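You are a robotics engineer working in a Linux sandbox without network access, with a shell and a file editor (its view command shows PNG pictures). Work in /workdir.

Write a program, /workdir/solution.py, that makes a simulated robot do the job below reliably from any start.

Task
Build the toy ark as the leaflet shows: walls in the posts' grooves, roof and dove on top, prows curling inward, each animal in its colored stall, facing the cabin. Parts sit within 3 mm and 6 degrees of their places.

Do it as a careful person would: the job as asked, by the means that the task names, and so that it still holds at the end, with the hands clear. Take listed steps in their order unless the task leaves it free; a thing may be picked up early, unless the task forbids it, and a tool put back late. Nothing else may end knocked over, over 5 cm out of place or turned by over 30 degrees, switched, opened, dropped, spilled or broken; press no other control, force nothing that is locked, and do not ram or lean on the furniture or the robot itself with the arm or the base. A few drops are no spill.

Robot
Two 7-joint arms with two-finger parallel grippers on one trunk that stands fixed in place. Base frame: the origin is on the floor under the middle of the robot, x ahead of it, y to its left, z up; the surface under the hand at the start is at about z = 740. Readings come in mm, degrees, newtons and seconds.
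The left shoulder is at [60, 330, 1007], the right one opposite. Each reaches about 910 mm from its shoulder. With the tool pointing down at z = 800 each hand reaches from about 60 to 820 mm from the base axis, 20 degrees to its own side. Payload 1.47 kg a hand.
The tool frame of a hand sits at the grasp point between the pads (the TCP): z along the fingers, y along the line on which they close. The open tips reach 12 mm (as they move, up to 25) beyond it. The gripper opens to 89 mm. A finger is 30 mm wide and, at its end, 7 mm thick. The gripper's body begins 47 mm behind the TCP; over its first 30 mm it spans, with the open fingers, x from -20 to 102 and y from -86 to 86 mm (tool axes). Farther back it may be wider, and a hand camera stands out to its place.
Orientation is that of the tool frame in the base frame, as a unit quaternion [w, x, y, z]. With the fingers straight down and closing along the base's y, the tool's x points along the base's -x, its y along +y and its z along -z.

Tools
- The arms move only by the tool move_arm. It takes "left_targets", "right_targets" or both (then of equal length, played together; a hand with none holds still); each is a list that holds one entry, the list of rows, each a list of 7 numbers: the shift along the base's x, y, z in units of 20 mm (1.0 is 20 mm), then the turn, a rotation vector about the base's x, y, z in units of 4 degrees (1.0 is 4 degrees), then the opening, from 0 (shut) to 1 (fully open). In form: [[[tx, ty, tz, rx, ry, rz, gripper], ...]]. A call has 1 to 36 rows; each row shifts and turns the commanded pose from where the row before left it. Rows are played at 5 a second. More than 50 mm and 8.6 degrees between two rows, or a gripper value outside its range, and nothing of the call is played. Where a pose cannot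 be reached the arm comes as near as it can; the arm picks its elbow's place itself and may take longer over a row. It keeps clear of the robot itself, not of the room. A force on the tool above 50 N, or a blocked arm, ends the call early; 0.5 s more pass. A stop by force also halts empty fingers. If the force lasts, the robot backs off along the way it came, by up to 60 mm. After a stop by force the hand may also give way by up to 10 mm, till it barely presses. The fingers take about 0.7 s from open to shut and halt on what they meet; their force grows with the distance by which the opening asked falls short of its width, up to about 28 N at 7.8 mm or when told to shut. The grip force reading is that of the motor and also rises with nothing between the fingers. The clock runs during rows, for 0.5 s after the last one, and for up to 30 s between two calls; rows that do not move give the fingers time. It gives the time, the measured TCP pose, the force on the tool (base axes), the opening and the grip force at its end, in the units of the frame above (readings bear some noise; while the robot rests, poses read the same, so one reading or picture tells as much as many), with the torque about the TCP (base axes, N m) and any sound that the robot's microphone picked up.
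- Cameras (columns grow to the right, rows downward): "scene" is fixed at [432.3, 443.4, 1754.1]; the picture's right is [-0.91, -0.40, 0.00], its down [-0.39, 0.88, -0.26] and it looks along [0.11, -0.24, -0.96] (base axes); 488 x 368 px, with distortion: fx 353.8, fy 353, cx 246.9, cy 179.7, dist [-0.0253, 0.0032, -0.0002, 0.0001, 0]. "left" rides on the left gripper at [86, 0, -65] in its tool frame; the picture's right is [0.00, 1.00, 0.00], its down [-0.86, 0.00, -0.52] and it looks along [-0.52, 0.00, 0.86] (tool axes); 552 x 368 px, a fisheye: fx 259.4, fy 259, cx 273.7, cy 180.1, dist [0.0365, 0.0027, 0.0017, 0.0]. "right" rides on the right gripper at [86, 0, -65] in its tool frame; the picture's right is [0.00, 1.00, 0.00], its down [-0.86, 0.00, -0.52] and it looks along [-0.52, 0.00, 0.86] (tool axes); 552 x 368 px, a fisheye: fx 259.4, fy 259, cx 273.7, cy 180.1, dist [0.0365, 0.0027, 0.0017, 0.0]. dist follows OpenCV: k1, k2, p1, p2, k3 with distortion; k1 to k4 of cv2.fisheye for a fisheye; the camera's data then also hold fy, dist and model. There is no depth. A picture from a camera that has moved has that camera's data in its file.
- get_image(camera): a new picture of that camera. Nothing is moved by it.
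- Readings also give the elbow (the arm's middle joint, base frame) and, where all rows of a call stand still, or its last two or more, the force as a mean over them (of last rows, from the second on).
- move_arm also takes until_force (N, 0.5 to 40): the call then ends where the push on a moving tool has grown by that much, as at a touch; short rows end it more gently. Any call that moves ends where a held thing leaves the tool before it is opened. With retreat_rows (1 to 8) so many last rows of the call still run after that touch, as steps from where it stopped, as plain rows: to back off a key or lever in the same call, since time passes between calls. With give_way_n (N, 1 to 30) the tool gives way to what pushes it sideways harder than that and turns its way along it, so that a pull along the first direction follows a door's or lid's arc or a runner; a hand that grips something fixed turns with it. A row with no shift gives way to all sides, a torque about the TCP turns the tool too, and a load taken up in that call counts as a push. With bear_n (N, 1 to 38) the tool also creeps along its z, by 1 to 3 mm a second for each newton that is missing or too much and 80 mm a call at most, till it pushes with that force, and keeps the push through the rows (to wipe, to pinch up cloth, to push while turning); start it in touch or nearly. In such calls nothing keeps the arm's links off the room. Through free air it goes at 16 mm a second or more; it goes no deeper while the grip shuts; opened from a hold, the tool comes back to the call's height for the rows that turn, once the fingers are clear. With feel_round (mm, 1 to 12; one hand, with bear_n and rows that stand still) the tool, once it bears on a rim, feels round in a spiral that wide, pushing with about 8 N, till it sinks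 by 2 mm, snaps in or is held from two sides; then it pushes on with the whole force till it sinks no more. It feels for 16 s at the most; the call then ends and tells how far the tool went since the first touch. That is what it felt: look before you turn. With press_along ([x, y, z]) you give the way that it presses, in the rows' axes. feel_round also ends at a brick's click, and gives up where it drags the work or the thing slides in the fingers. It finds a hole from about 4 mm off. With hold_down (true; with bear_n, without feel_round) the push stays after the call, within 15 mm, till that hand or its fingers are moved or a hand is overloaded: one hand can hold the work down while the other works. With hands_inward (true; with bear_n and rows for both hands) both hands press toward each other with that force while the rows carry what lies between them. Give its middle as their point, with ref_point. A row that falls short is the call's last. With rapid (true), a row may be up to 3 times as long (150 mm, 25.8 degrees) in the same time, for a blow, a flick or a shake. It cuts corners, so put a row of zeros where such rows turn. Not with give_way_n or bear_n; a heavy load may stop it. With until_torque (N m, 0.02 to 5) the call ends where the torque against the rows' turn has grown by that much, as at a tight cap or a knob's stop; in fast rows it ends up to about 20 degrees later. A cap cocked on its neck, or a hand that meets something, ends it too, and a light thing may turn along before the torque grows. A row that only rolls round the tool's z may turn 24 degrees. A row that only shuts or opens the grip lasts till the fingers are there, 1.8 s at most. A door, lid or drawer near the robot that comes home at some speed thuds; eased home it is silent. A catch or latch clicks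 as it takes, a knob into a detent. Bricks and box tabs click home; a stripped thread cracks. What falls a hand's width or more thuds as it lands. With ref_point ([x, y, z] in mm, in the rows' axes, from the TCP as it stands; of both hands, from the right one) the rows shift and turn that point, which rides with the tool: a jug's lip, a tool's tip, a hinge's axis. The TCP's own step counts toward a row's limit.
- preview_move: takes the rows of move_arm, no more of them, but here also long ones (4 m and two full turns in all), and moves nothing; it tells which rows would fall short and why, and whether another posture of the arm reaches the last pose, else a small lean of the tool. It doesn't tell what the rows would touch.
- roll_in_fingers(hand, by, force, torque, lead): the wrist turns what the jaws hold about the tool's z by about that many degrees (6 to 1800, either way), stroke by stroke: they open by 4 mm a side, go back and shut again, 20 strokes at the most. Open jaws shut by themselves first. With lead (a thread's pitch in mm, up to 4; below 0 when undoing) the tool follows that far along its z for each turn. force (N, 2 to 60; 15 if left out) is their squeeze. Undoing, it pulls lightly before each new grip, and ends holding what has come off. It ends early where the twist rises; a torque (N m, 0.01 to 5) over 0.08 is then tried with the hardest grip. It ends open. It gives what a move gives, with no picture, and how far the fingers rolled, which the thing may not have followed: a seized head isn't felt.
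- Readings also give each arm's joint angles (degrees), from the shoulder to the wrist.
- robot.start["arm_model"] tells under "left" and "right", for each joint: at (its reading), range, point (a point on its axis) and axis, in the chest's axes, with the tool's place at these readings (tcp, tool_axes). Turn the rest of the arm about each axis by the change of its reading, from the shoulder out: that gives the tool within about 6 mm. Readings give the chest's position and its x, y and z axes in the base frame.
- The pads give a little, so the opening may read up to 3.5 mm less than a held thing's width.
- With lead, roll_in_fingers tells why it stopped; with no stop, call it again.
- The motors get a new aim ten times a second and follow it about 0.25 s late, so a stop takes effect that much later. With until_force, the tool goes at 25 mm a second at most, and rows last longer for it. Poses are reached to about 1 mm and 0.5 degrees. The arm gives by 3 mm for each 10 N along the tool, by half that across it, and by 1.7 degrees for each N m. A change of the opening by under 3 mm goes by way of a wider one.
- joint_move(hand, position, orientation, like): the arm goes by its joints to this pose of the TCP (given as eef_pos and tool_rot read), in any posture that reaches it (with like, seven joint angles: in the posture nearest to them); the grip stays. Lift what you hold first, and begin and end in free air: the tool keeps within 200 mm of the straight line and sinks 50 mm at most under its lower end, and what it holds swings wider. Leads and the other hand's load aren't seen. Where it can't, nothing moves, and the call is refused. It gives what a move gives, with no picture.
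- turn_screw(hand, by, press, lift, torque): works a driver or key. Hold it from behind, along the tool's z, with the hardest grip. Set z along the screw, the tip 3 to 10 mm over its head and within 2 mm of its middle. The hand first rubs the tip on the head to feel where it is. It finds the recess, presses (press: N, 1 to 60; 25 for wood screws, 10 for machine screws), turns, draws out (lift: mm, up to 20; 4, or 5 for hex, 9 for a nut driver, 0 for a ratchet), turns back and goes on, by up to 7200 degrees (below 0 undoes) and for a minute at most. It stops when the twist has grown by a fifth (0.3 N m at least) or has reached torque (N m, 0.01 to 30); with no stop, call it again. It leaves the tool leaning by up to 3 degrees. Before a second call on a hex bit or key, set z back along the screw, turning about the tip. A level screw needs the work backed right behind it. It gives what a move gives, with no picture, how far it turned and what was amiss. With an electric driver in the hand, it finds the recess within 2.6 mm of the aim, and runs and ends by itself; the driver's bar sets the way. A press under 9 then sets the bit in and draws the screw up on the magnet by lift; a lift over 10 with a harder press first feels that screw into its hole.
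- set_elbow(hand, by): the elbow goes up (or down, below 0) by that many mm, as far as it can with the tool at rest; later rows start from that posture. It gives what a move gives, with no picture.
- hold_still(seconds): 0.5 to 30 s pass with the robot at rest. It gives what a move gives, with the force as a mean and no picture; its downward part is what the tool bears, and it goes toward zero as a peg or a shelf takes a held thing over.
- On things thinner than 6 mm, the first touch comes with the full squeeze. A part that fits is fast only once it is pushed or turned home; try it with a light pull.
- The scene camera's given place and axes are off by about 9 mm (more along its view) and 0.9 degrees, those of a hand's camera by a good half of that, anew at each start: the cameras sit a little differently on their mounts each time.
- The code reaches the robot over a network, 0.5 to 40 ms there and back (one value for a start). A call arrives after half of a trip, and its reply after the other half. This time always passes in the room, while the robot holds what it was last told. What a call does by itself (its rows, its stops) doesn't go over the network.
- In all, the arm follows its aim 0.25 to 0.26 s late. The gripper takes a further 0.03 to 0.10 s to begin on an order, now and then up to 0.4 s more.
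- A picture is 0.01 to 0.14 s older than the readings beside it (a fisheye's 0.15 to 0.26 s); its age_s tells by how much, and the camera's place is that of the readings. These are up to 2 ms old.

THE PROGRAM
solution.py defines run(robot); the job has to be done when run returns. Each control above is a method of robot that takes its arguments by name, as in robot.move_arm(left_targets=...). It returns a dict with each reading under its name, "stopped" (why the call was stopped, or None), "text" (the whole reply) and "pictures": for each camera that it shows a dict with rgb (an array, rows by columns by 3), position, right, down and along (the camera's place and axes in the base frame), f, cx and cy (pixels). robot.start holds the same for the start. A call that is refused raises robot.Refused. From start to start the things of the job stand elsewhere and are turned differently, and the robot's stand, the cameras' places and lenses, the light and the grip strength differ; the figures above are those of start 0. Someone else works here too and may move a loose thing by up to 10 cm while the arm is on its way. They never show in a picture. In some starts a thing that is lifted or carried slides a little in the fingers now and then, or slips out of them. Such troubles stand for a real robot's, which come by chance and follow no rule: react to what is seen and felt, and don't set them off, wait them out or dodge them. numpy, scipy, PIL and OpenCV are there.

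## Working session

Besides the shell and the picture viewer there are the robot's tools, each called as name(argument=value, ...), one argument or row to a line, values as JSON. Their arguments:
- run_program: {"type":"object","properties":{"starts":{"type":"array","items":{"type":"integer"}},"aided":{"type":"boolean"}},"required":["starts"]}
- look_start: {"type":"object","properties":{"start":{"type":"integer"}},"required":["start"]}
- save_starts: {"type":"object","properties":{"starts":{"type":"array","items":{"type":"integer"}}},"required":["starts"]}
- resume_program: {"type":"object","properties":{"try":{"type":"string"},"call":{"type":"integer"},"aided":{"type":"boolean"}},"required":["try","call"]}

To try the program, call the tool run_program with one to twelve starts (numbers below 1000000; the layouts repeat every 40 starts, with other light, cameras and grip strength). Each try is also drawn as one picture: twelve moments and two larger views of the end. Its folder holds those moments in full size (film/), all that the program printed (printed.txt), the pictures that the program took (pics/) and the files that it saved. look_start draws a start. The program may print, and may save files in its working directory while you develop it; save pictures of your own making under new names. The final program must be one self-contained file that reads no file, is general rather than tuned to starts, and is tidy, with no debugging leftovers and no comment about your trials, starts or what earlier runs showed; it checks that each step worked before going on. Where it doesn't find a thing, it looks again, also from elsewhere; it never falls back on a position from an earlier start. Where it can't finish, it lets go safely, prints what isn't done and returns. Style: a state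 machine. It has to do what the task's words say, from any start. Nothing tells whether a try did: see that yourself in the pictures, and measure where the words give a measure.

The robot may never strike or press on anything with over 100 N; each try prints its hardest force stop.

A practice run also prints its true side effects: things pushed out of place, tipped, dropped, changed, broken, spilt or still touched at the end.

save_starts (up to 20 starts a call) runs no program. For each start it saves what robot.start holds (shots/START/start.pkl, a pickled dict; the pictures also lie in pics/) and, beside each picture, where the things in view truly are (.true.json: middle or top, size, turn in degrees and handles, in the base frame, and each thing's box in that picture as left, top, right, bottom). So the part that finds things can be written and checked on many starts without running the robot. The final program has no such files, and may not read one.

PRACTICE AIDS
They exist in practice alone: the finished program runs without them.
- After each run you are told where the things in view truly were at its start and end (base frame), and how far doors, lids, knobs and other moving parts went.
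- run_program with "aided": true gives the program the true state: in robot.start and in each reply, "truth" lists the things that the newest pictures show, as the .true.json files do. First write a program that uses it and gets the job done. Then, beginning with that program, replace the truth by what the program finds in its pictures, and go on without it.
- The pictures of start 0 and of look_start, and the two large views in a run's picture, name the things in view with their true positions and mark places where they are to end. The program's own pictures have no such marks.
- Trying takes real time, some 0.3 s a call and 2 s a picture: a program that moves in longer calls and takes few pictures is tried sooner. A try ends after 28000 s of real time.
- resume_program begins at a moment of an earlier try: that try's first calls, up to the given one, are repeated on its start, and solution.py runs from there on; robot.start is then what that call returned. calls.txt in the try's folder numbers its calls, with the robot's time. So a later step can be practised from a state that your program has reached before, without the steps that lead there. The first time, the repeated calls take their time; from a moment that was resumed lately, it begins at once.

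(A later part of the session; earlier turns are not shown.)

```bash
cd /workdir && cat src/a_geometry* src/b_models*
```

```text
import itertools
from collections import Counter
from functools import cached_property, lru_cache
from typing import NamedTuple

import cv2
import numpy as np
from scipy.spatial import ConvexHull, cKDTree
from scipy.spatial.transform import Rotation

X, Y, Z = np.eye(3)


# ------------------------------------------------------------------ poses and solids

def shift(*step):
    pose = np.eye(4)
    pose[:3, 3] = np.hstack(step)
    return pose


def turn(axis, degrees=1.0):
    pose = np.eye(4)
    pose[:3, :3] = cv2.Rodrigues(np.radians(degrees) * np.asarray(axis, float))[0]
    return pose


def flat(x, y, z, yaw):
    return shift(x, y, z) @ turn(Z, yaw)


def inverse(pose):
    return np.linalg.inv(pose)


def carry(pose, points):
    return np.asarray(points, float) @ pose[:3, :3].T + pose[:3, 3]


def heading(direction):
    return np.degrees(np.arctan2(direction[1], direction[0]))


def twist(start, end):
    """Rotation vector, in degrees and base axes, from one pose to another."""
    return Rotation.from_matrix(end[:3, :3] @ start[:3, :3].T).as_rotvec(degrees=True)


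def dot(first, second):
    return np.einsum("...i,...i", first, second)


def length(vectors):
    return np.sqrt(dot(vectors, vectors))


def unit(vectors):
    return vectors / (length(vectors)[..., None] + 1e-12)


def oblong(x, y, long, wide):
    return [(x + a * long / 2, y + b * wide / 2) for a, b in ((-1, -1), (1, -1), (1, 1), (-1, 1))]


def circle(x, y, radius, corners=12):
    angles = np.arange(corners) * 2 * np.pi / corners
    return np.c_[x + radius * np.cos(angles), y + radius * np.sin(angles)]


class Prism:
    """A polygon, with holes if any, drawn out along one axis and painted in one colour."""

    def __init__(self, paint, axis, low, high, outline, holes=()):
        self.paint, self.low, self.high = paint, low, high
        self.axes = {"x": np.array([Y, Z, X]), "y": np.array([X, Z, Y]), "z": np.eye(3)}[axis]
        loops = []
        for index, loop in enumerate([outline, *holes]):
            loop = np.array(loop, float)
            anticlockwise = cv2.contourArea(loop.astype("f4"), oriented=True) > 0
            loops.append(loop if anticlockwise == (index == 0) else loop[::-1])
        self.corners = np.vstack(loops)
        self.sides = np.vstack([np.roll(loop, -1, 0) - loop for loop in loops])
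        self.before = np.vstack([loop - np.roll(loop, 1, 0) for loop in loops])
        self.normals = unit(self.sides)[:, ::-1] * [1, -1]
        self.shares = self.sides / dot(self.sides, self.sides)[:, None]
        self.bounds = np.array([[*self.corners.min(0), low], [*self.corners.max(0), high]])
        self.is_box = len(self.corners) == 4 and not self.sides.prod(1).any()

    def covers(self, points):
        across, up = points[:, 0] - self.corners[:, :1], points[:, 1] - self.corners[:, 1:]
        run, rise = self.sides.T[..., None]
        return np.logical_xor.reduce(((up < 0) != (up < rise)) & ((across * rise < up * run) == (rise > 0)))

    def distance(self, points):
        """Signed distance of points from the surface, below zero inside."""
        points = points @ self.axes.T
        offset = points[:, None, :2] - self.corners
        along = np.clip(dot(offset, self.shares), 0, 1)
        rim = length(offset - along[..., None] * self.sides).min(1) * np.where(self.covers(points), -1, 1)
        cap = np.maximum(self.low - points[:, 2], points[:, 2] - self.high)
        return np.hypot(np.maximum(rim, 0), np.maximum(cap, 0)) + np.minimum(np.maximum(rim, cap), 0)

    def range(self, eye, rays):
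        """How far each ray goes before it meets the prism."""
        found, eye, rays = np.full(len(rays), np.inf), self.axes @ eye, self.axes @ rays.T + 1e-9
        first, second = (self.bounds - eye)[..., None] / rays
        enter, leave = np.minimum(first, second).max(0), np.maximum(first, second).min(0)
        near = np.flatnonzero((enter <= leave) & (leave > 0))
        if self.is_box or not len(near):
            found[near] = enter[near]
            return found
        rays, offset = rays[:, near], eye[:2] - self.corners
        height = dot(offset, self.normals)
        front = height > 0
        reach = -height[front, None] / (self.normals[front] @ rays[:2])
        along = dot(offset, self.shares)[front, None] + reach * (self.shares[front] @ rays[:2])
        level = eye[2] + reach * rays[2]
        met = (reach > 0) & (along >= 0) & (along <= 1) & (level >= self.low) & (level <= self.high)
        found[near] = np.where(met, reach, np.inf).min(0, initial=np.inf)
        if not self.low <= eye[2] <= self.high:
            reach = (min(max(eye[2], self.low), self.high) - eye[2]) / rays[2]
            met = (reach > 0) & self.covers(eye + (reach * rays).T)
            found[near[met]] = reach[met]
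        return found

    def edges(self, step):
        """Rows of point, direction and the normals of both faces, along all outward edges."""
        def spread(size):
            count = max(1, int(size / step + 0.43))
            return (np.arange(count) + 0.5) / count

        rows = []
        for corner, side, before, normal in zip(self.corners, self.sides, self.before, self.normals):
            for part, (level, cap) in itertools.product(spread(length(side)), ((self.low, -Z), (self.high, Z))):
                rows.append([[*corner + part * side, level], [*unit(side), 0], [*normal, 0], cap])
            if unit(before) @ normal > 0.55:
                for part in spread(self.high - self.low):
                    level = self.low + part * (self.high - self.low)
                    rows.append([[*corner, level], Z, [*normal, 0], [*unit(before)[::-1] * [1, -1], 0]])
        return np.array(rows) @ self.axes

    def skin(self, step):
        """Rows of point and normal, spread over all faces."""
        def spread(low, high):
            count = max(1, round((high - low) / step))
            return low + (np.arange(count) + 0.5) * (high - low) / count

        grid = np.array(list(itertools.product(spread(*self.bounds[:, 0]), spread(*self.bounds[:, 1]))))
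        rows = [[[*point, level], cap] for point in grid[self.covers(grid)]
                for level, cap in ((self.low, -Z), (self.high, Z))]
        for corner, side, normal in zip(self.corners, self.sides, self.normals):
            rows += [[[*corner + along * unit(side), level], [*normal, 0]]
                     for along in spread(0, length(side)) for level in spread(self.low, self.high)]
        return np.array(rows) @ self.axes


def block(paint, x, y, z):
    return Prism(paint, "z", *z, oblong(np.mean(x), np.mean(y), x[1] - x[0], y[1] - y[0]))


class Solid:
    """Prisms that move as one."""

    def __init__(self, prisms):
        self.prisms = prisms
        self.corners = np.vstack([np.c_[prism.corners, np.full(len(prism.corners), level)] @ prism.axes
                                  for prism in prisms for level in (prism.low, prism.high)])
        self.bounds = np.array([self.corners.min(0), self.corners.max(0)])
        self.middle = self.bounds.mean(0)
        self.radius = length(self.bounds[1] - self.middle)

    def distance(self, points, limit=1e3):
        """Signed distance of points from the solid, no greater than the limit."""
        found = np.full(len(points), float(limit))
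        for prism in self.prisms:
            low, high = prism.bounds @ prism.axes
            near = ((points > low - limit) & (points < high + limit)).all(1)
            if near.any():
                found[near] = np.minimum(found[near], prism.distance(points[near]))
        return found

    def cast(self, pose, eye, rays):
        """How far rays from the eye go before they meet the solid at this pose."""
        ranges, offset = np.full(len(rays), np.inf), carry(pose, self.middle) - eye
        near = np.flatnonzero(offset @ offset - (rays @ offset) ** 2 < self.radius ** 2)
        if len(near):
            eye, rays = (eye - pose[:3, 3]) @ pose[:3, :3], rays[near] @ pose[:3, :3]
            ranges[near] = np.min([prism.range(eye, rays) for prism in self.prisms], 0)
        return ranges


class Model(Solid):
    """A solid with the sample points by which it is recognised, measured and avoided."""

    def __init__(self, name, prisms, step, turns=(180,)):
        super().__init__(prisms)
        self.name, self.turns = name, turns
        edges = np.vstack([prism.edges(step) for prism in prisms])
        self.edges = edges[self.distance(edges[:, 0] + 0.1 * (edges[:, 2] + edges[:, 3]), 1) > 0]
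        skins = [prism.skin(1.6 * step) for prism in prisms]
        paints = np.concatenate([[prism.paint] * len(skin) for prism, skin in zip(prisms, skins)])
        skin = np.vstack(skins)
        bare = self.distance(skin[:, 0] + 0.02 * skin[:, 1], 1) > 0
        self.skin, self.skin_paints = skin[bare], paints[bare]
        self.cloud = np.vstack([self.edges[:, 0], self.skin[:, 0]])
        self.paint = np.bincount(self.skin_paints).argmax()

    @cached_property
    def probes(self):
        """A few skin samples with their paints, and weights by which small patches of paint count too."""
        chosen, weights = [], []
        for paint in np.unique(self.skin_paints):
            index = np.flatnonzero(self.skin_paints == paint)
            share = np.sqrt(len(index) / len(self.skin))
            index = np.random.default_rng(0).permutation(index)[:int(8 + 110 * share ** 2)]
            chosen += list(index)
            weights += [share / len(index)] * len(index)
        return self.skin[chosen], self.skin_paints[chosen], np.array(weights)

    @cached_property
    def mass_centre(self):
        grid = np.stack(np.meshgrid(*(np.linspace(*ends, 21)[1::2] for ends in self.bounds.T)), -1).reshape(-1, 3)
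        return grid[self.distance(grid, 1) < 0].mean(0)

    @cached_property
    def rests(self):
        """The poses in which it can stay on a level surface, its middle above the origin; upright first."""
        planes, downs = ConvexHull(self.corners).equations, [-Z]
        for plane in planes[np.argsort(-planes @ [*self.mass_centre, 1])]:
            foot = self.mass_centre - plane[:3] * (plane @ [*self.mass_centre, 1])
            steady = (planes @ [*foot, 1]).max() < 0.01 and plane[2] < 0.99
            if steady and max(plane[:3] @ down for down in downs) < 0.98:
                downs.append(plane[:3])
        rests = []
        for down in downs:
            axis = np.cross(down, -Z) if abs(down[2]) < 0.9999 else Y
            rest = turn(unit(axis), np.degrees(np.arccos(-down[2])))
            rests.append(shift(-carry(rest, self.middle)[:2], -carry(rest, self.corners)[:, 2].min()) @ rest)
        return rests


# ------------------------------------------------------------------ the toy

TABLE, WOOD, BROWN, CREAM, RED, ORANGE, YELLOW, GREY, WHITE, GREEN, BLUE, BLACK = range(12)

DECK, CABIN, RIDGE = 54.0, 72.0, 50.0
STALL_DEPTH, POST_DEPTH, PROW_DEPTH, PLUG_DEPTH, PEG_DEPTH = 6.5, 14.0, 14.0, 10.0, 14.0
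POST_SOCKETS = [(55, 36, 0), (-55, 36, 90), (-55, -36, 180), (55, -36, -90)]
STALLS = {"elephant": (96, GREY), "giraffe": (-96, YELLOW), "lion": (144, ORANGE), "sheep": (-144, WHITE)}
STALL_ROW, PROW_END = 21.0, 182.0
RACK_SLOTS = [(-57, 62), (-19, 100), (19, 62), (57, 100)]
HOLDER_SLOTS = [(-58, 16), (0, 9.5), (58, 16)]
SLOT_FLOOR, SLOT_DEPTH = 6.0, 14.0


def decal(paint, thickness, outline):
    return Prism(paint, "y", -thickness / 2 - 0.05, thickness / 2 + 0.05, outline)


def hull_model(beam=(72, 71.5, 70.2, 68, 64.6, 58.9, 51, 40.1, 25.8, 7.7), stall=(41.2, 17.2), socket=(21, 15)):
    half = np.c_[[0, 30, 60, 80, 100, 120, 140, 160, 180, 200], beam]
    half = np.vstack([half[:0:-1] * [-1, 1], half])
    outline = np.vstack([half, half[::-1] * [1, -1]])
    floors = [(paint, STALL_DEPTH, oblong(x, y, *stall))
              for x, paint in STALLS.values() for y in (-STALL_ROW, STALL_ROW)]
    floors += [(BROWN, POST_DEPTH, oblong(x, y, socket[0], socket[0])) for x, y, _ in POST_SOCKETS]
    floors += [(BROWN, PROW_DEPTH, oblong(x, 0, socket[1], socket[1])) for x in (-PROW_END, PROW_END)]
    prisms = [Prism(WOOD, "z", 0, DECK, outline, [hole for _, _, hole in floors])]
    prisms += [Prism(paint, "z", 0, DECK - depth, hole) for paint, depth, hole in floors]
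    model = Model("hull", prisms, 5)
    model.edges = model.edges[model.edges[:, 0, 2] > DECK - STALL_DEPTH - 0.1]
    upward = model.skin[:, 1, 2] > 0.5
    model.skin, model.skin_paints = model.skin[upward], model.skin_paints[upward]
    return model


def post_model(groove=7.2, depth=5, foot=14):
    g, d = groove / 2, depth - 10
    notched = [(10, 10), (-10, 10), (-10, g), (d, g), (d, -g), (-10, -g), (-10, -10),
               (-g, -10), (-g, d), (g, d), (g, -10), (10, -10)]
    return Model("post", [block(BROWN, (-10, 10), (-10, 10), (0, foot)), Prism(BROWN, "z", foot, 86, notched)], 3,
                 (30, -30))


def wall_model(name, long, paint, pictures):
    prisms = [block(CREAM, (-long / 2, long / 2), (-3, 3), (0, 71))]
    return Model(name, prisms + [decal(paint, 6, outline) for outline in pictures], 4, ())


def animal_model(name, outline, spots=()):
    prisms = [block(GREEN, (-20, 20), (-8, 8), (0, 8)), Prism(STALLS[name][1], "y", -7, 7, outline)]
    return Model(name, prisms + [decal(BROWN, 14, spot) for spot in spots], 2.5)


def roof_model(ridge=138, long=138, eave=(52, 10, 13), shoulder=35, plug=(44, 31), hole=8.5):
    wide, under, over = eave
    section = [(-wide, under), (wide, under), (wide, over), (8, shoulder), (-8, shoulder), (-wide, over)]
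    return Model("roof", [Prism(RED, "x", -long / 2, long / 2, section),
                          Prism(BROWN, "z", shoulder, 50, oblong(0, 0, ridge, 16), [oblong(0, 0, hole, hole)]),
                          block(WOOD, (-plug[0], plug[0]), (-plug[1], plug[1]), (0, under))], 4, ())


def stand_model(name, long, wide, slots, boards=()):
    plate = Prism(WOOD, "z", 0, SLOT_FLOOR + SLOT_DEPTH, oblong(0, 0, long, wide), [oblong(*slot) for slot in slots])
    return Model(name, [plate] + [Prism(CREAM, "z", SLOT_FLOOR, 77, oblong(*board)) for board in boards], 5)


def leaflet_model():
    """The leaning sheet; the bare table before it is part of what it is known by."""
    model = Model("leaflet", [Prism(WHITE, "y", -208, 208, [(0, 0), (4, 0), (142, 268), (138, 268)])], 8)
    sheet = model.skin[(model.skin[:, 1, 0] < 0) & (model.skin[:, 0, 2] < 70)]
    apron = np.array([[(x, y, 0), Z] for x in (-8, -20) for y in range(-200, 201, 20)] +
                     [[(x, y, 0), Z] for x in (2, 10, 18) for y in (-235, -220, 220, 235)])
    model.skin, model.skin_paints = np.vstack([sheet, apron]), np.repeat([WHITE, TABLE], [len(sheet), len(apron)])
    return model


GIRAFFE = [(-17, 8), (-11.5, 8), (-10.2, 27), (0, 27), (2, 8), (7.2, 8), (8, 36), (13, 65), (21, 63.5), (22, 67.5),
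           (14.5, 74), (13.5, 80), (11, 80), (10.3, 74), (7.3, 72), (-1.3, 43), (-14.5, 39), (-17.5, 35)]
LION = [(-19, 8), (-13.4, 8), (-12, 17.5), (1, 17.5), (1.5, 8), (8.4, 8), (9, 20), (14.2, 23), (16, 27), (21, 29),
        (21.3, 33.5), (18.3, 38), (14.2, 43), (5.7, 44.5), (0, 40), (-1.5, 33), (-17.2, 32), (-19.7, 27)]
ELEPHANT = [(-19.7, 8), (-11, 8), (-10.5, 18), (-3, 18), (-2.5, 8), (6.3, 8), (6.5, 28), (12, 30), (14.7, 27),
            (16.7, 14), (20.7, 14.5), (22, 30), (20, 42.5), (13, 48), (-1, 45), (-12, 45.5), (-18, 40), (-20.3, 32)]
SHEEP = [(-14, 8), (-9, 8), (-8.7, 16), (2.7, 16), (3, 8), (8, 8), (8.7, 18), (11.4, 24), (18.5, 24.5), (21.4, 29),
         (17.4, 36.5), (10.4, 38), (7, 35), (-3.6, 36.5), (-13.6, 34.5), (-18.7, 28.5), (-17, 20), (-14, 18)]
DOVE = [(-4, 22), (5, 22), (11, 27), (13, 33), (18, 35), (14, 36.5), (10, 40), (5, 38.5), (3, 35), (-1, 46),
        (-10, 50), (-8, 34.5), (-19.5, 35.5), (-16.5, 27.5)]
PROW = [(-7, 0), (7, 0), (7, 16), (8.3, 28), (13.6, 43.5), (14.4, 58), (9.6, 66.5), (1, 68.7), (-5.6, 64.5),
        (-6, 57), (0, 54.5), (1, 45), (-4.2, 29), (-7, 16)]
DOOR = [(-14, 1), (14, 1), *circle(0, 39, 14)[:7]]

MODELS = {model.name: model for model in (
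    hull_model(), leaflet_model(), post_model(), roof_model(),
    wall_model("door wall", 98, GREEN, [DOOR]),
    wall_model("window wall", 98, BLUE, [circle(-20, 48, 9), circle(20, 48, 9)]),
    wall_model("end wall", 60, BLUE, [circle(0, 48, 9)]),
    animal_model("giraffe", GIRAFFE), animal_model("lion", LION, [circle(7.5, 32.5, 9)]),
    animal_model("elephant", ELEPHANT), animal_model("sheep", SHEEP),
    Model("dove", [Prism(WHITE, "y", -6, 6, DOVE), Prism(BROWN, "z", 0, 22, circle(0, 0, 3.7))], 2.5),
    Model("prow", [Prism(BROWN, "y", -7, 7, PROW)], 2.5),
    stand_model("rack", 125, 143, [(0, y, long, 7.5) for y, long in RACK_SLOTS]),
    stand_model("full rack", 125, 143, [], [(0, y, long - 2, 6) for y, long in RACK_SLOTS]),
    stand_model("holder", 160, 40, [(x, 0, wide, wide) for x, wide in HOLDER_SLOTS]))}


# ------------------------------------------------------------------ the hand

FULL_OPENING = 89.0
NOMINAL_MOUNT = shift(86, 0, -65)
NOMINAL_MOUNT[:3, :3] = np.array([[0, 1, 0], [-0.8558, 0, -0.5174], [-0.5174, 0, 0.8558]]).T


def fingertip(width):
    """How far the fingertips stand beyond the TCP at this opening."""
    return float(np.interp(width, [0, 13, 27, 45, 67, 89], [24.4, 25.1, 25.1, 23.6, 19.6, 12.4]))


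@lru_cache(None)
def hand_solid(width, with_camera=True):
    """Fingers, linkage, body and wrist in the tool frame."""
    pad, tip = width / 2, fingertip(width)
    elbow_y, elbow_z = np.interp(width, [13, 44, 89], [60, 73, 86]), np.interp(width, [13, 44, 89], [-37, -44, -60])
    prisms = [block(BLACK, (-28, 37), (-56, 56), (-100, -45)), block(BLACK, (-46, 46), (-56, 56), (-290, -100))]
    link = np.array([(pad + 3, tip - 40), (pad + 18, tip - 40), (elbow_y, elbow_z), (elbow_y, -85), (12, -85), (12, -47)])
    for side in (-1, 1):
        prisms += [block(BLACK, (-15.5, 15.5), sorted(side * np.array([pad, pad + 7.5])), (tip - 42, tip)),
                   block(BLACK, (-10, 10), sorted(side * np.array([pad + 7.5, pad + 13])), (tip - 42, tip - 9)),
                   Prism(BLACK, "x", -16, 16, link * [side, 1])]
    if with_camera:
        prisms += [block(BLACK, (-61, -28), (-22, 22), (-124, -80)), block(BLACK, (70, 116), (-23, 23), (-102, -53)),
                   block(BLACK, (36, 75), (-14, 14), (-130, -80))]
    return Solid(prisms)
```

```bash
cd /workdir && cat src/c_vision*
```

```text
# ------------------------------------------------------------------ pictures

# Each paint beside the table's, in log colour: red against green, blue against both, the slant and the two
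# spreads of its cloud, and its darkest and brightest shade.
PAINTS = np.array([
    (-0.005, 0.005, 0.0, 0.018, 0.028, -0.8, 0.3),
    (0.255, -0.32, -0.43, 0.02, 0.055, -0.9, 0.35),
    (0.40, -0.45, -0.5, 0.06, 0.14, -2.0, -0.2),
    (0.168, -0.213, -0.46, 0.02, 0.07, -1.0, 0.45),
    (0.89, -0.41, -0.9, 0.08, 0.09, -1.3, -0.1),
    (0.66, -0.98, -0.32, 0.05, 0.18, -1.2, -0.05),
    (0.28, -1.14, -0.08, 0.04, 0.22, -1.2, 0.1),
    (0.026, 0.125, 0.0, 0.024, 0.035, -1.05, 0.15),
    (0.09, 0.015, 0.0, 0.022, 0.045, -0.6, 0.55),
    (-0.22, -0.305, 0.35, 0.06, 0.09, -1.9, -0.45),
    (-0.33, 0.5, -1.07, 0.05, 0.16, -1.2, -0.3)])
TINTS = np.array([(1, -1, 0), (-0.5, -0.5, 1), (1 / 3, 1 / 3, 1 / 3)], "f4")


class Camera:
    """A hand camera's mount, and how it renders the toy's paints."""

    def __init__(self):
        self.mount = NOMINAL_MOUNT
        self.evidence = None

    def learn_colours(self, samples):
        """From pixels that are mostly table, rate every colour for each paint: 1 is it, -1 is the table."""
        logs = np.log(samples + 8.0)
        tints = logs @ TINTS.T
        unclipped = tints[samples.max(1) <= max(248, np.percentile(samples.max(1), 5)), :2]
        tint = np.percentile(unclipped, [25, 60], axis=0).diagonal()
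        for radius in (0.1, 0.05, 0.03):
            near = length(unclipped - tint) < radius
            tint = np.median(unclipped[near], 0) if near.any() else tint
        table = np.linalg.solve(TINTS, [*tint, 0])
        table += np.median(logs[(length(tints[:, :2] - tint) < 0.06) | (samples.min(1) > 215), 2]) - table[2]
        colours = np.indices((64, 64, 64), "f4").reshape(3, -1).T * 4 + 1.5
        logs, clipped = (np.log(colours + 8) - table).astype("f4"), colours > 248
        grain = 1.6 / (colours.mean(1) + 8)
        likeness = []
        for red, blue, slant, narrow, wide, darkest, brightest in PAINTS.astype("f4"):
            paint = np.linalg.solve(TINTS, [red, blue, 0]).astype("f4")
            shade = (((logs - paint) * ~clipped).sum(1) + 0.01 * brightest) / ((~clipped).sum(1) + 0.01)
            a, b, shade = TINTS @ np.where(clipped, np.maximum(logs, paint + shade[:, None]), logs).T
            far = (a - red - slant * (b - blue)) ** 2 / (narrow ** 2 + grain ** 2)
            far += (b - blue) ** 2 / (wide ** 2 + grain ** 2) + ((shade - shade.clip(darkest, brightest)) / 0.12) ** 2
            likeness.append(1 / (1 + (far / 6) ** 2))
        self.evidence = np.array([like - likeness[TABLE] for like in likeness], "f2")
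        self.evidence[TABLE] = likeness[TABLE] - np.max(likeness[1:], 0) * ~clipped.any(1)


# How free a thing is, in mm along and in degrees about the base's axes.
ON_LEVEL, IN_SLOT, ADRIFT = (4, 4, 0.01, 0.01, 0.01, 6), (1, 1, 0.2, 2, 2, 1), (3, 3, 2, 5, 5, 5)


class Thing:
    """Its pose is None while it is missing; with an anchor (a hand, the hull, the roof) it rides along with that."""

    def __init__(self, name, pose=None, play=ON_LEVEL):
        self.name, self.model, self.offset, self.play = name, MODELS[name], pose, play
        self.anchor = self.job = self.last_seen = None

    @property
    def pose(self):
        if self.anchor is None:
            return self.offset
        return None if self.anchor.pose is None else self.anchor.pose @ self.offset

    @pose.setter
    def pose(self, pose):
        self.offset = inverse(self.anchor.pose) @ pose if self.anchor else pose

    def attach(self, anchor):
        pose, self.anchor = self.pose, anchor
        self.pose = pose

    def lose(self):
        self.last_seen = self.middle
        self.offset = self.anchor = self.job = None

    @property
    def middle(self):
        return carry(self.pose, self.model.middle)


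class View:
    """A picture from a hand's fisheye camera, with the place that it was taken from."""

    def __init__(self, picture, tool, width, camera):
        self.rgb = np.ascontiguousarray(picture["rgb"], "u1")
        self.focal = np.array([picture["f"], picture["fy"]])
        self.centre = np.array([picture["cx"], picture["cy"]])
        self.lens = np.r_[picture["dist"][3::-1], 1]
        self.size = np.array(self.rgb.shape[1::-1])
        self.tool, self.hand, self.camera = tool, hand_solid(round(width), False), camera

    @property
    def pose(self):
        return self.tool @ self.camera.mount

    @property
    def eye(self):
        return self.pose[:3, 3]

    def project(self, points):
        pose = self.pose
        local = (points - pose[:3, 3]) @ pose[:3, :3]
        radius = np.hypot(local[..., 0], local[..., 1]) + 1e-9
        angle = np.arctan2(radius, local[..., 2])
        bent = angle * np.polyval(self.lens, angle * angle)
        return local[..., :2] * (bent / radius)[..., None] * self.focal + self.centre

    def inside(self, pixels):
        framed = np.abs(pixels - self.size / 2) < self.size / 2 - 4
        return framed[..., 0] & framed[..., 1] & (length(pixels - self.centre) < 280)

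    def shows(self, points, things, slack=1.0):
        """Which points lie in the picture with neither the hand nor one of the things before them."""
        seen, eye = self.inside(self.project(points)), self.eye
        rays, ranges = unit(points[seen] - eye), self.hand.cast(self.tool, eye, unit(points[seen] - eye))
        for thing in things:
            ranges = np.minimum(ranges, thing.model.cast(thing.pose, eye, rays))
        seen[seen] = ranges >= length(points[seen] - eye) - slack
        return seen

    @cached_property
    def codes(self):
        return (cv2.GaussianBlur(self.rgb, (3, 3), 0.5) // 4).astype("i4") @ np.array([4096, 64, 1], "i4")

    def evidence(self, pixels, paints):
        column, row = np.moveaxis(np.clip(pixels + 0.5, 0, self.size - 1).astype(int), -1, 0)
        return self.camera.evidence[paints, self.codes[row, column]].astype("f4")

    def colours(self, pixels):
        pixels = pixels.astype("f4")
        return cv2.remap(self.rgb, pixels[..., 0], pixels[..., 1], cv2.INTER_CUBIC).astype("f4")


def scan_edges(view, thing, others, steps):
    """For each edge sample that ought to show: point, normal, pixels per mm, and the colours at steps across it."""
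    model, pose, eye = thing.model, thing.pose, view.eye
    points = carry(pose, model.edges[:, 0])
    along, first, second = (model.edges[:, 1:] @ pose[:3, :3].T).transpose(1, 0, 2)
    rays = unit(points - eye)
    facing = np.minimum(dot(first, rays), dot(second, rays)) < -0.05
    index = np.flatnonzero(facing & (np.abs(dot(along, rays)) < 0.97))
    index = index[view.shows(points[index], [thing, *others], 0.6)]
    points, normals = points[index], unit(np.cross(along[index], rays[index]))
    pixels = view.project(points)
    across = view.project(points + normals) - pixels
    lines = pixels[:, None] + steps[:, None] * unit(across)[:, None]
    return points, normals, length(across), view.colours(lines) if len(index) else np.zeros((0, len(steps), 3))


def contrast(thing, views, others):
    """How many more of the thing's edge samples lie on a step of colour than do not."""
    profiles = np.vstack([scan_edges(view, thing, others, np.arange(-1.5, 2))[3] for view in views])
    return np.clip(length(profiles[:, 2:] - profiles[:, :-2]).max(1) / 12 - 1, -1, 1).sum()


def match_edges(view, thing, others, span):
    """Look for the thing's edges within span pixels of where its pose puts them.

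    Gives rows of point, normal, offset along the normal in mm and pixels per mm, and the number of edge
    samples that ought to show.
    """
    steps = np.arange(-span - 1.5, span + 1.6, 0.5)
    points, normals, scale, profile = scan_edges(view, thing, others, steps)
    slope = length(profile[:, 2:] - profile[:, :-2])
    left, peak, right = slope[:, 1:-3], slope[:, 2:-2], slope[:, 3:-1]
    merit = np.minimum(peak, 40) * ((peak >= left) & (peak > right) & (peak > 5)) / (1 + (steps[3:-3] / span) ** 2)
    rows, best = np.arange(len(points)), merit.argmax(1)
    left, peak, right = left[rows, best], peak[rows, best], right[rows, best]
    offset = steps[3:-3][best] + 0.25 * (left - right) / (left - 2 * peak + right - 1e-6)
    found = merit[rows, best] > 0
    return np.c_[points, normals, offset / scale, scale][found], len(points)


def solve(jacobian, offsets, spread, drift, noise):
    """Robust linear least squares in pixels, with a prior of the given spread about zero drift."""
    step = np.zeros(len(spread))
    for softness in (3, 2, 1.4, 1, 1):
        weights = 1 / (1 + ((offsets - jacobian @ step) / (softness * noise)) ** 2) ** 2
        weighted = jacobian.T * weights / (2 * noise) ** 2
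        information = weighted @ jacobian + np.diag(1 / spread ** 2)
        step = np.linalg.solve(information, weighted @ offsets - drift / spread ** 2)
    return step


def levers(matches, frame):
    """Pixels that each matched edge moves per mm along, and per degree about, the frame's axes."""
    points, normals = matches[:, :3] - frame[:3, 3], matches[:, 3:6]
    return np.c_[normals @ frame[:3, :3], np.radians(np.cross(points, normals)) @ frame[:3, :3]] * matches[:, 7:]


def nudge(step):
    return shift(step[:3]) @ turn(step[3:])


FINE, COARSE = (4, 2.5, 1.5, 1.5), (10, 8, 6, 4, 2.5, 1.5, 1.5)


def refine(thing, views, others, spread, frame=None, spans=FINE):
    """Fit the thing's pose to its edges; spread says how free it is along and about the frame's axes.

    Gives the share of its edges that were found, and their number.
    """
    frame = shift(thing.pose[:3, 3]) if frame is None else frame
    spread, drift = np.array(spread, float), np.zeros(6)
    for span in spans:
        found = [match_edges(view, thing, others, span) for view in views]
        matches = np.vstack([rows for rows, _ in found])
        jacobian, offsets = levers(matches, frame), matches[:, 6] * matches[:, 7]
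        step = solve(jacobian, offsets, spread, drift, 0.4 * span)
        thing.pose = frame @ nudge(step) @ inverse(frame) @ thing.pose
        drift += step
    expected = max(sum(count for _, count in found), 1)
    return (np.abs(offsets - jacobian @ step) < 0.7).sum() / expected, expected


def calibrate(hull, views, others, spans):
    """Fit the hull's pose and the mounts of the hand cameras together to the edges of the deck."""
    cameras = list({id(view.camera): view.camera for view in views}.values())
    spread = np.r_[20, 20, 3, 0.02, 0.02, 5, np.tile([8, 8, 12, 1, 1, 1], len(cameras))]
    drift = np.zeros(len(spread))
    for span in spans:
        frame, jacobians, offsets, expected = shift(hull.pose[:3, 3]), [], [], 0
        for view in views:
            matches, count = match_edges(view, hull, others, span)
            jacobian = np.zeros((len(matches), len(spread)))
            column = 6 + 6 * cameras.index(view.camera)
            jacobian[:, :6], jacobian[:, column:column + 6] = levers(matches, frame), -levers(matches, view.pose)
            jacobians.append(jacobian)
            offsets.append(matches[:, 6] * matches[:, 7])
            expected += count
        jacobian, offsets = np.vstack(jacobians), np.concatenate(offsets)
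        step = solve(jacobian, offsets, spread, drift, 0.4 * span)
        hull.pose = frame @ nudge(step[:6]) @ inverse(frame) @ hull.pose
        for camera, change in zip(cameras, step[6:].reshape(-1, 6)):
            camera.mount = camera.mount @ nudge(change)
        drift += step
    return (np.abs(offsets - jacobian @ step) < 0.7).sum() / max(expected, 1)


def support(model, poses, views):
    """For each pose, how far the pictures show the model's paints where it puts them (1) or bare table (-1)."""
    probes, paints, weights = model.probes
    points = probes[:, 0] @ poses[:, :3, :3].transpose(0, 2, 1) + poses[:, None, :3, 3]
    normals = probes[:, 1] @ poses[:, :3, :3].transpose(0, 2, 1)
    total, mass = np.zeros(len(poses)), np.full(len(poses), 1e-6)
    for view in views:
        pixels = view.project(points)
        weight = np.maximum(dot(normals, unit(view.eye - points)), 0) * weights * view.inside(pixels)
        total += (weight * view.evidence(pixels, paints)).sum(1)
        mass += weight.sum(1)
    return total / mass


def likeness(thing, views, others):
    """How far the views show the thing's paints on it and not around it, and the share of it that they show."""
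    model, (probes, paints, weights) = thing.model, thing.model.probes
    points, normals = carry(thing.pose, probes[:, 0]), probes[:, 1] @ thing.pose[:3, :3].T
    halo = carry(thing.pose, model.edges[::3, 0] + 3 * unit(model.edges[::3, 2] + model.edges[::3, 3]))
    total, mass, whole, spill = 0.0, 1e-6, 1e-6, [0.0]
    for view in views:
        weight = np.maximum(dot(normals, unit(view.eye - points)), 0) * weights
        seen = weight > 0
        seen[seen] = view.shows(points[seen], [thing, *others])
        total += weight[seen] @ view.evidence(view.project(points[seen]), paints[seen])
        mass, whole = mass + weight[seen].sum(), whole + weight.sum()
        bare = view.shows(halo, [thing, *others], -np.inf)
        spill.extend(view.evidence(view.project(halo[bare]), model.paint).clip(0))
    return total / mass - np.mean(spill), mass / whole


def moved(pose, pivot, steps):
    """The pose after each step of x, y and yaw about an upright through the pivot."""
    steps = np.array(steps, float)
    moves = np.tile(np.eye(4), (len(steps), 1, 1))
    moves[:, :3, :3] = Rotation.from_euler("z", steps[:, 2:], degrees=True).as_matrix()
    moves[:, :3, 3] = pivot - moves[:, :3, :3] @ pivot + steps * [1, 1, 0]
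    return moves @ pose


def climb(model, pose, views, stride, swing, rounds=5):
    """Slide and turn a pose on its level towards the best support."""
    pattern = np.array(list(itertools.product((0, -1, 1), repeat=3))) * [stride, stride, swing]
    for _ in range(rounds):
        poses = moved(pose, carry(pose, model.middle), pattern)
        scores = support(model, poses, views)
        pose, pattern = poses[scores.argmax()], pattern * 0.65
    return scores.max(), pose


def guesses(model, rests, seed, views):
    """Likely poses of the model resting about the seed, as pairs of support and pose, the best first."""
    stride, found = model.radius / 7, []
    for rest in rests:
        for quarter in range(0, 360, 90):
            steps = itertools.product((-stride, 0, stride), (-stride, 0, stride), range(quarter, quarter + 90, 15))
            poses = moved(shift(seed) @ rest, seed, list(steps))
            scores = support(model, poses, views)
            found.append((scores.max(), poses[scores.argmax()]))
    found.sort(key=lambda guess: -guess[0])
    found = [climb(model, pose, views, 0.6 * stride, 7) for score, pose in found[:2 + 2 * len(rests)]
             if score > max(found[0][0] - 0.2, 0.05)]
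    found.sort(key=lambda guess: -guess[0])
    return [guess for guess in found[:1 + len(rests) // 2] if guess[0] > found[0][0] - 0.1]


def best_views(views, middle, radius, others, count):
    """The nearest views that show most of a ball about the middle."""
    points = middle + np.array([(0, 0, 0), (1, 0, 0), (-1, 0, 0), (0, 1, 0), (0, -1, 0), (0, 0, 0.5)]) * radius / 2
    rated = [(view.shows(points, others, radius / 2).mean(), view) for view in views]
    rated = [(length(view.eye - middle) / seen ** 2, view) for seen, view in rated if seen > 0.45]
    return [view for _, view in sorted(rated, key=lambda pair: pair[0])[:count]]


class Layer:
    """A level grid over the work area, and where each picture shows its cells clear of all known things."""

    STEP, CORNER, SHAPE = 5.0, np.array([380.0, -560.0]), (128, 240)

    def __init__(self, views, height, known):
        cells = self.cells()
        self.points, self.seen = np.c_[cells, np.full(len(cells), height)], []
        for view in views:
            index = np.flatnonzero(length(self.points - view.eye) < 560)
            index = index[view.shows(self.points[index], known, -np.inf)]
            weights = (250 / length(self.points[index] - view.eye)) ** 2
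            self.seen.append((view, index, view.project(self.points[index]), weights))

    @classmethod
    def cells(cls):
        return np.indices(cls.SHAPE).reshape(2, -1).T * cls.STEP + cls.CORNER

    def average(self, reading):
        total, mass = np.zeros(len(self.points)), np.full(len(self.points), 0.15)
        for view, index, pixels, weights in self.seen:
            total[index] += weights * reading(view, pixels)
            mass[index] += weights
        return (total / mass).reshape(self.SHAPE)

    def evidence(self, paint):
        return self.average(lambda view, pixels: view.evidence(pixels, paint))

    def peaks(self, paint, size, allowed):
        """The allowed cells where the paint makes a blob of about this size, the clearest first."""
        evidence = self.evidence(paint).clip(-0.3)
        near, around = (cv2.GaussianBlur(evidence, (0, 0), size * share / self.STEP) for share in (0.2, 0.7))
        score = near - around.clip(0)
        index = np.flatnonzero((score >= cv2.dilate(score, np.ones((5, 5)))) & (score > 0.03) & allowed)
        return self.points[index[np.argsort(-score.flat[index])]]
```

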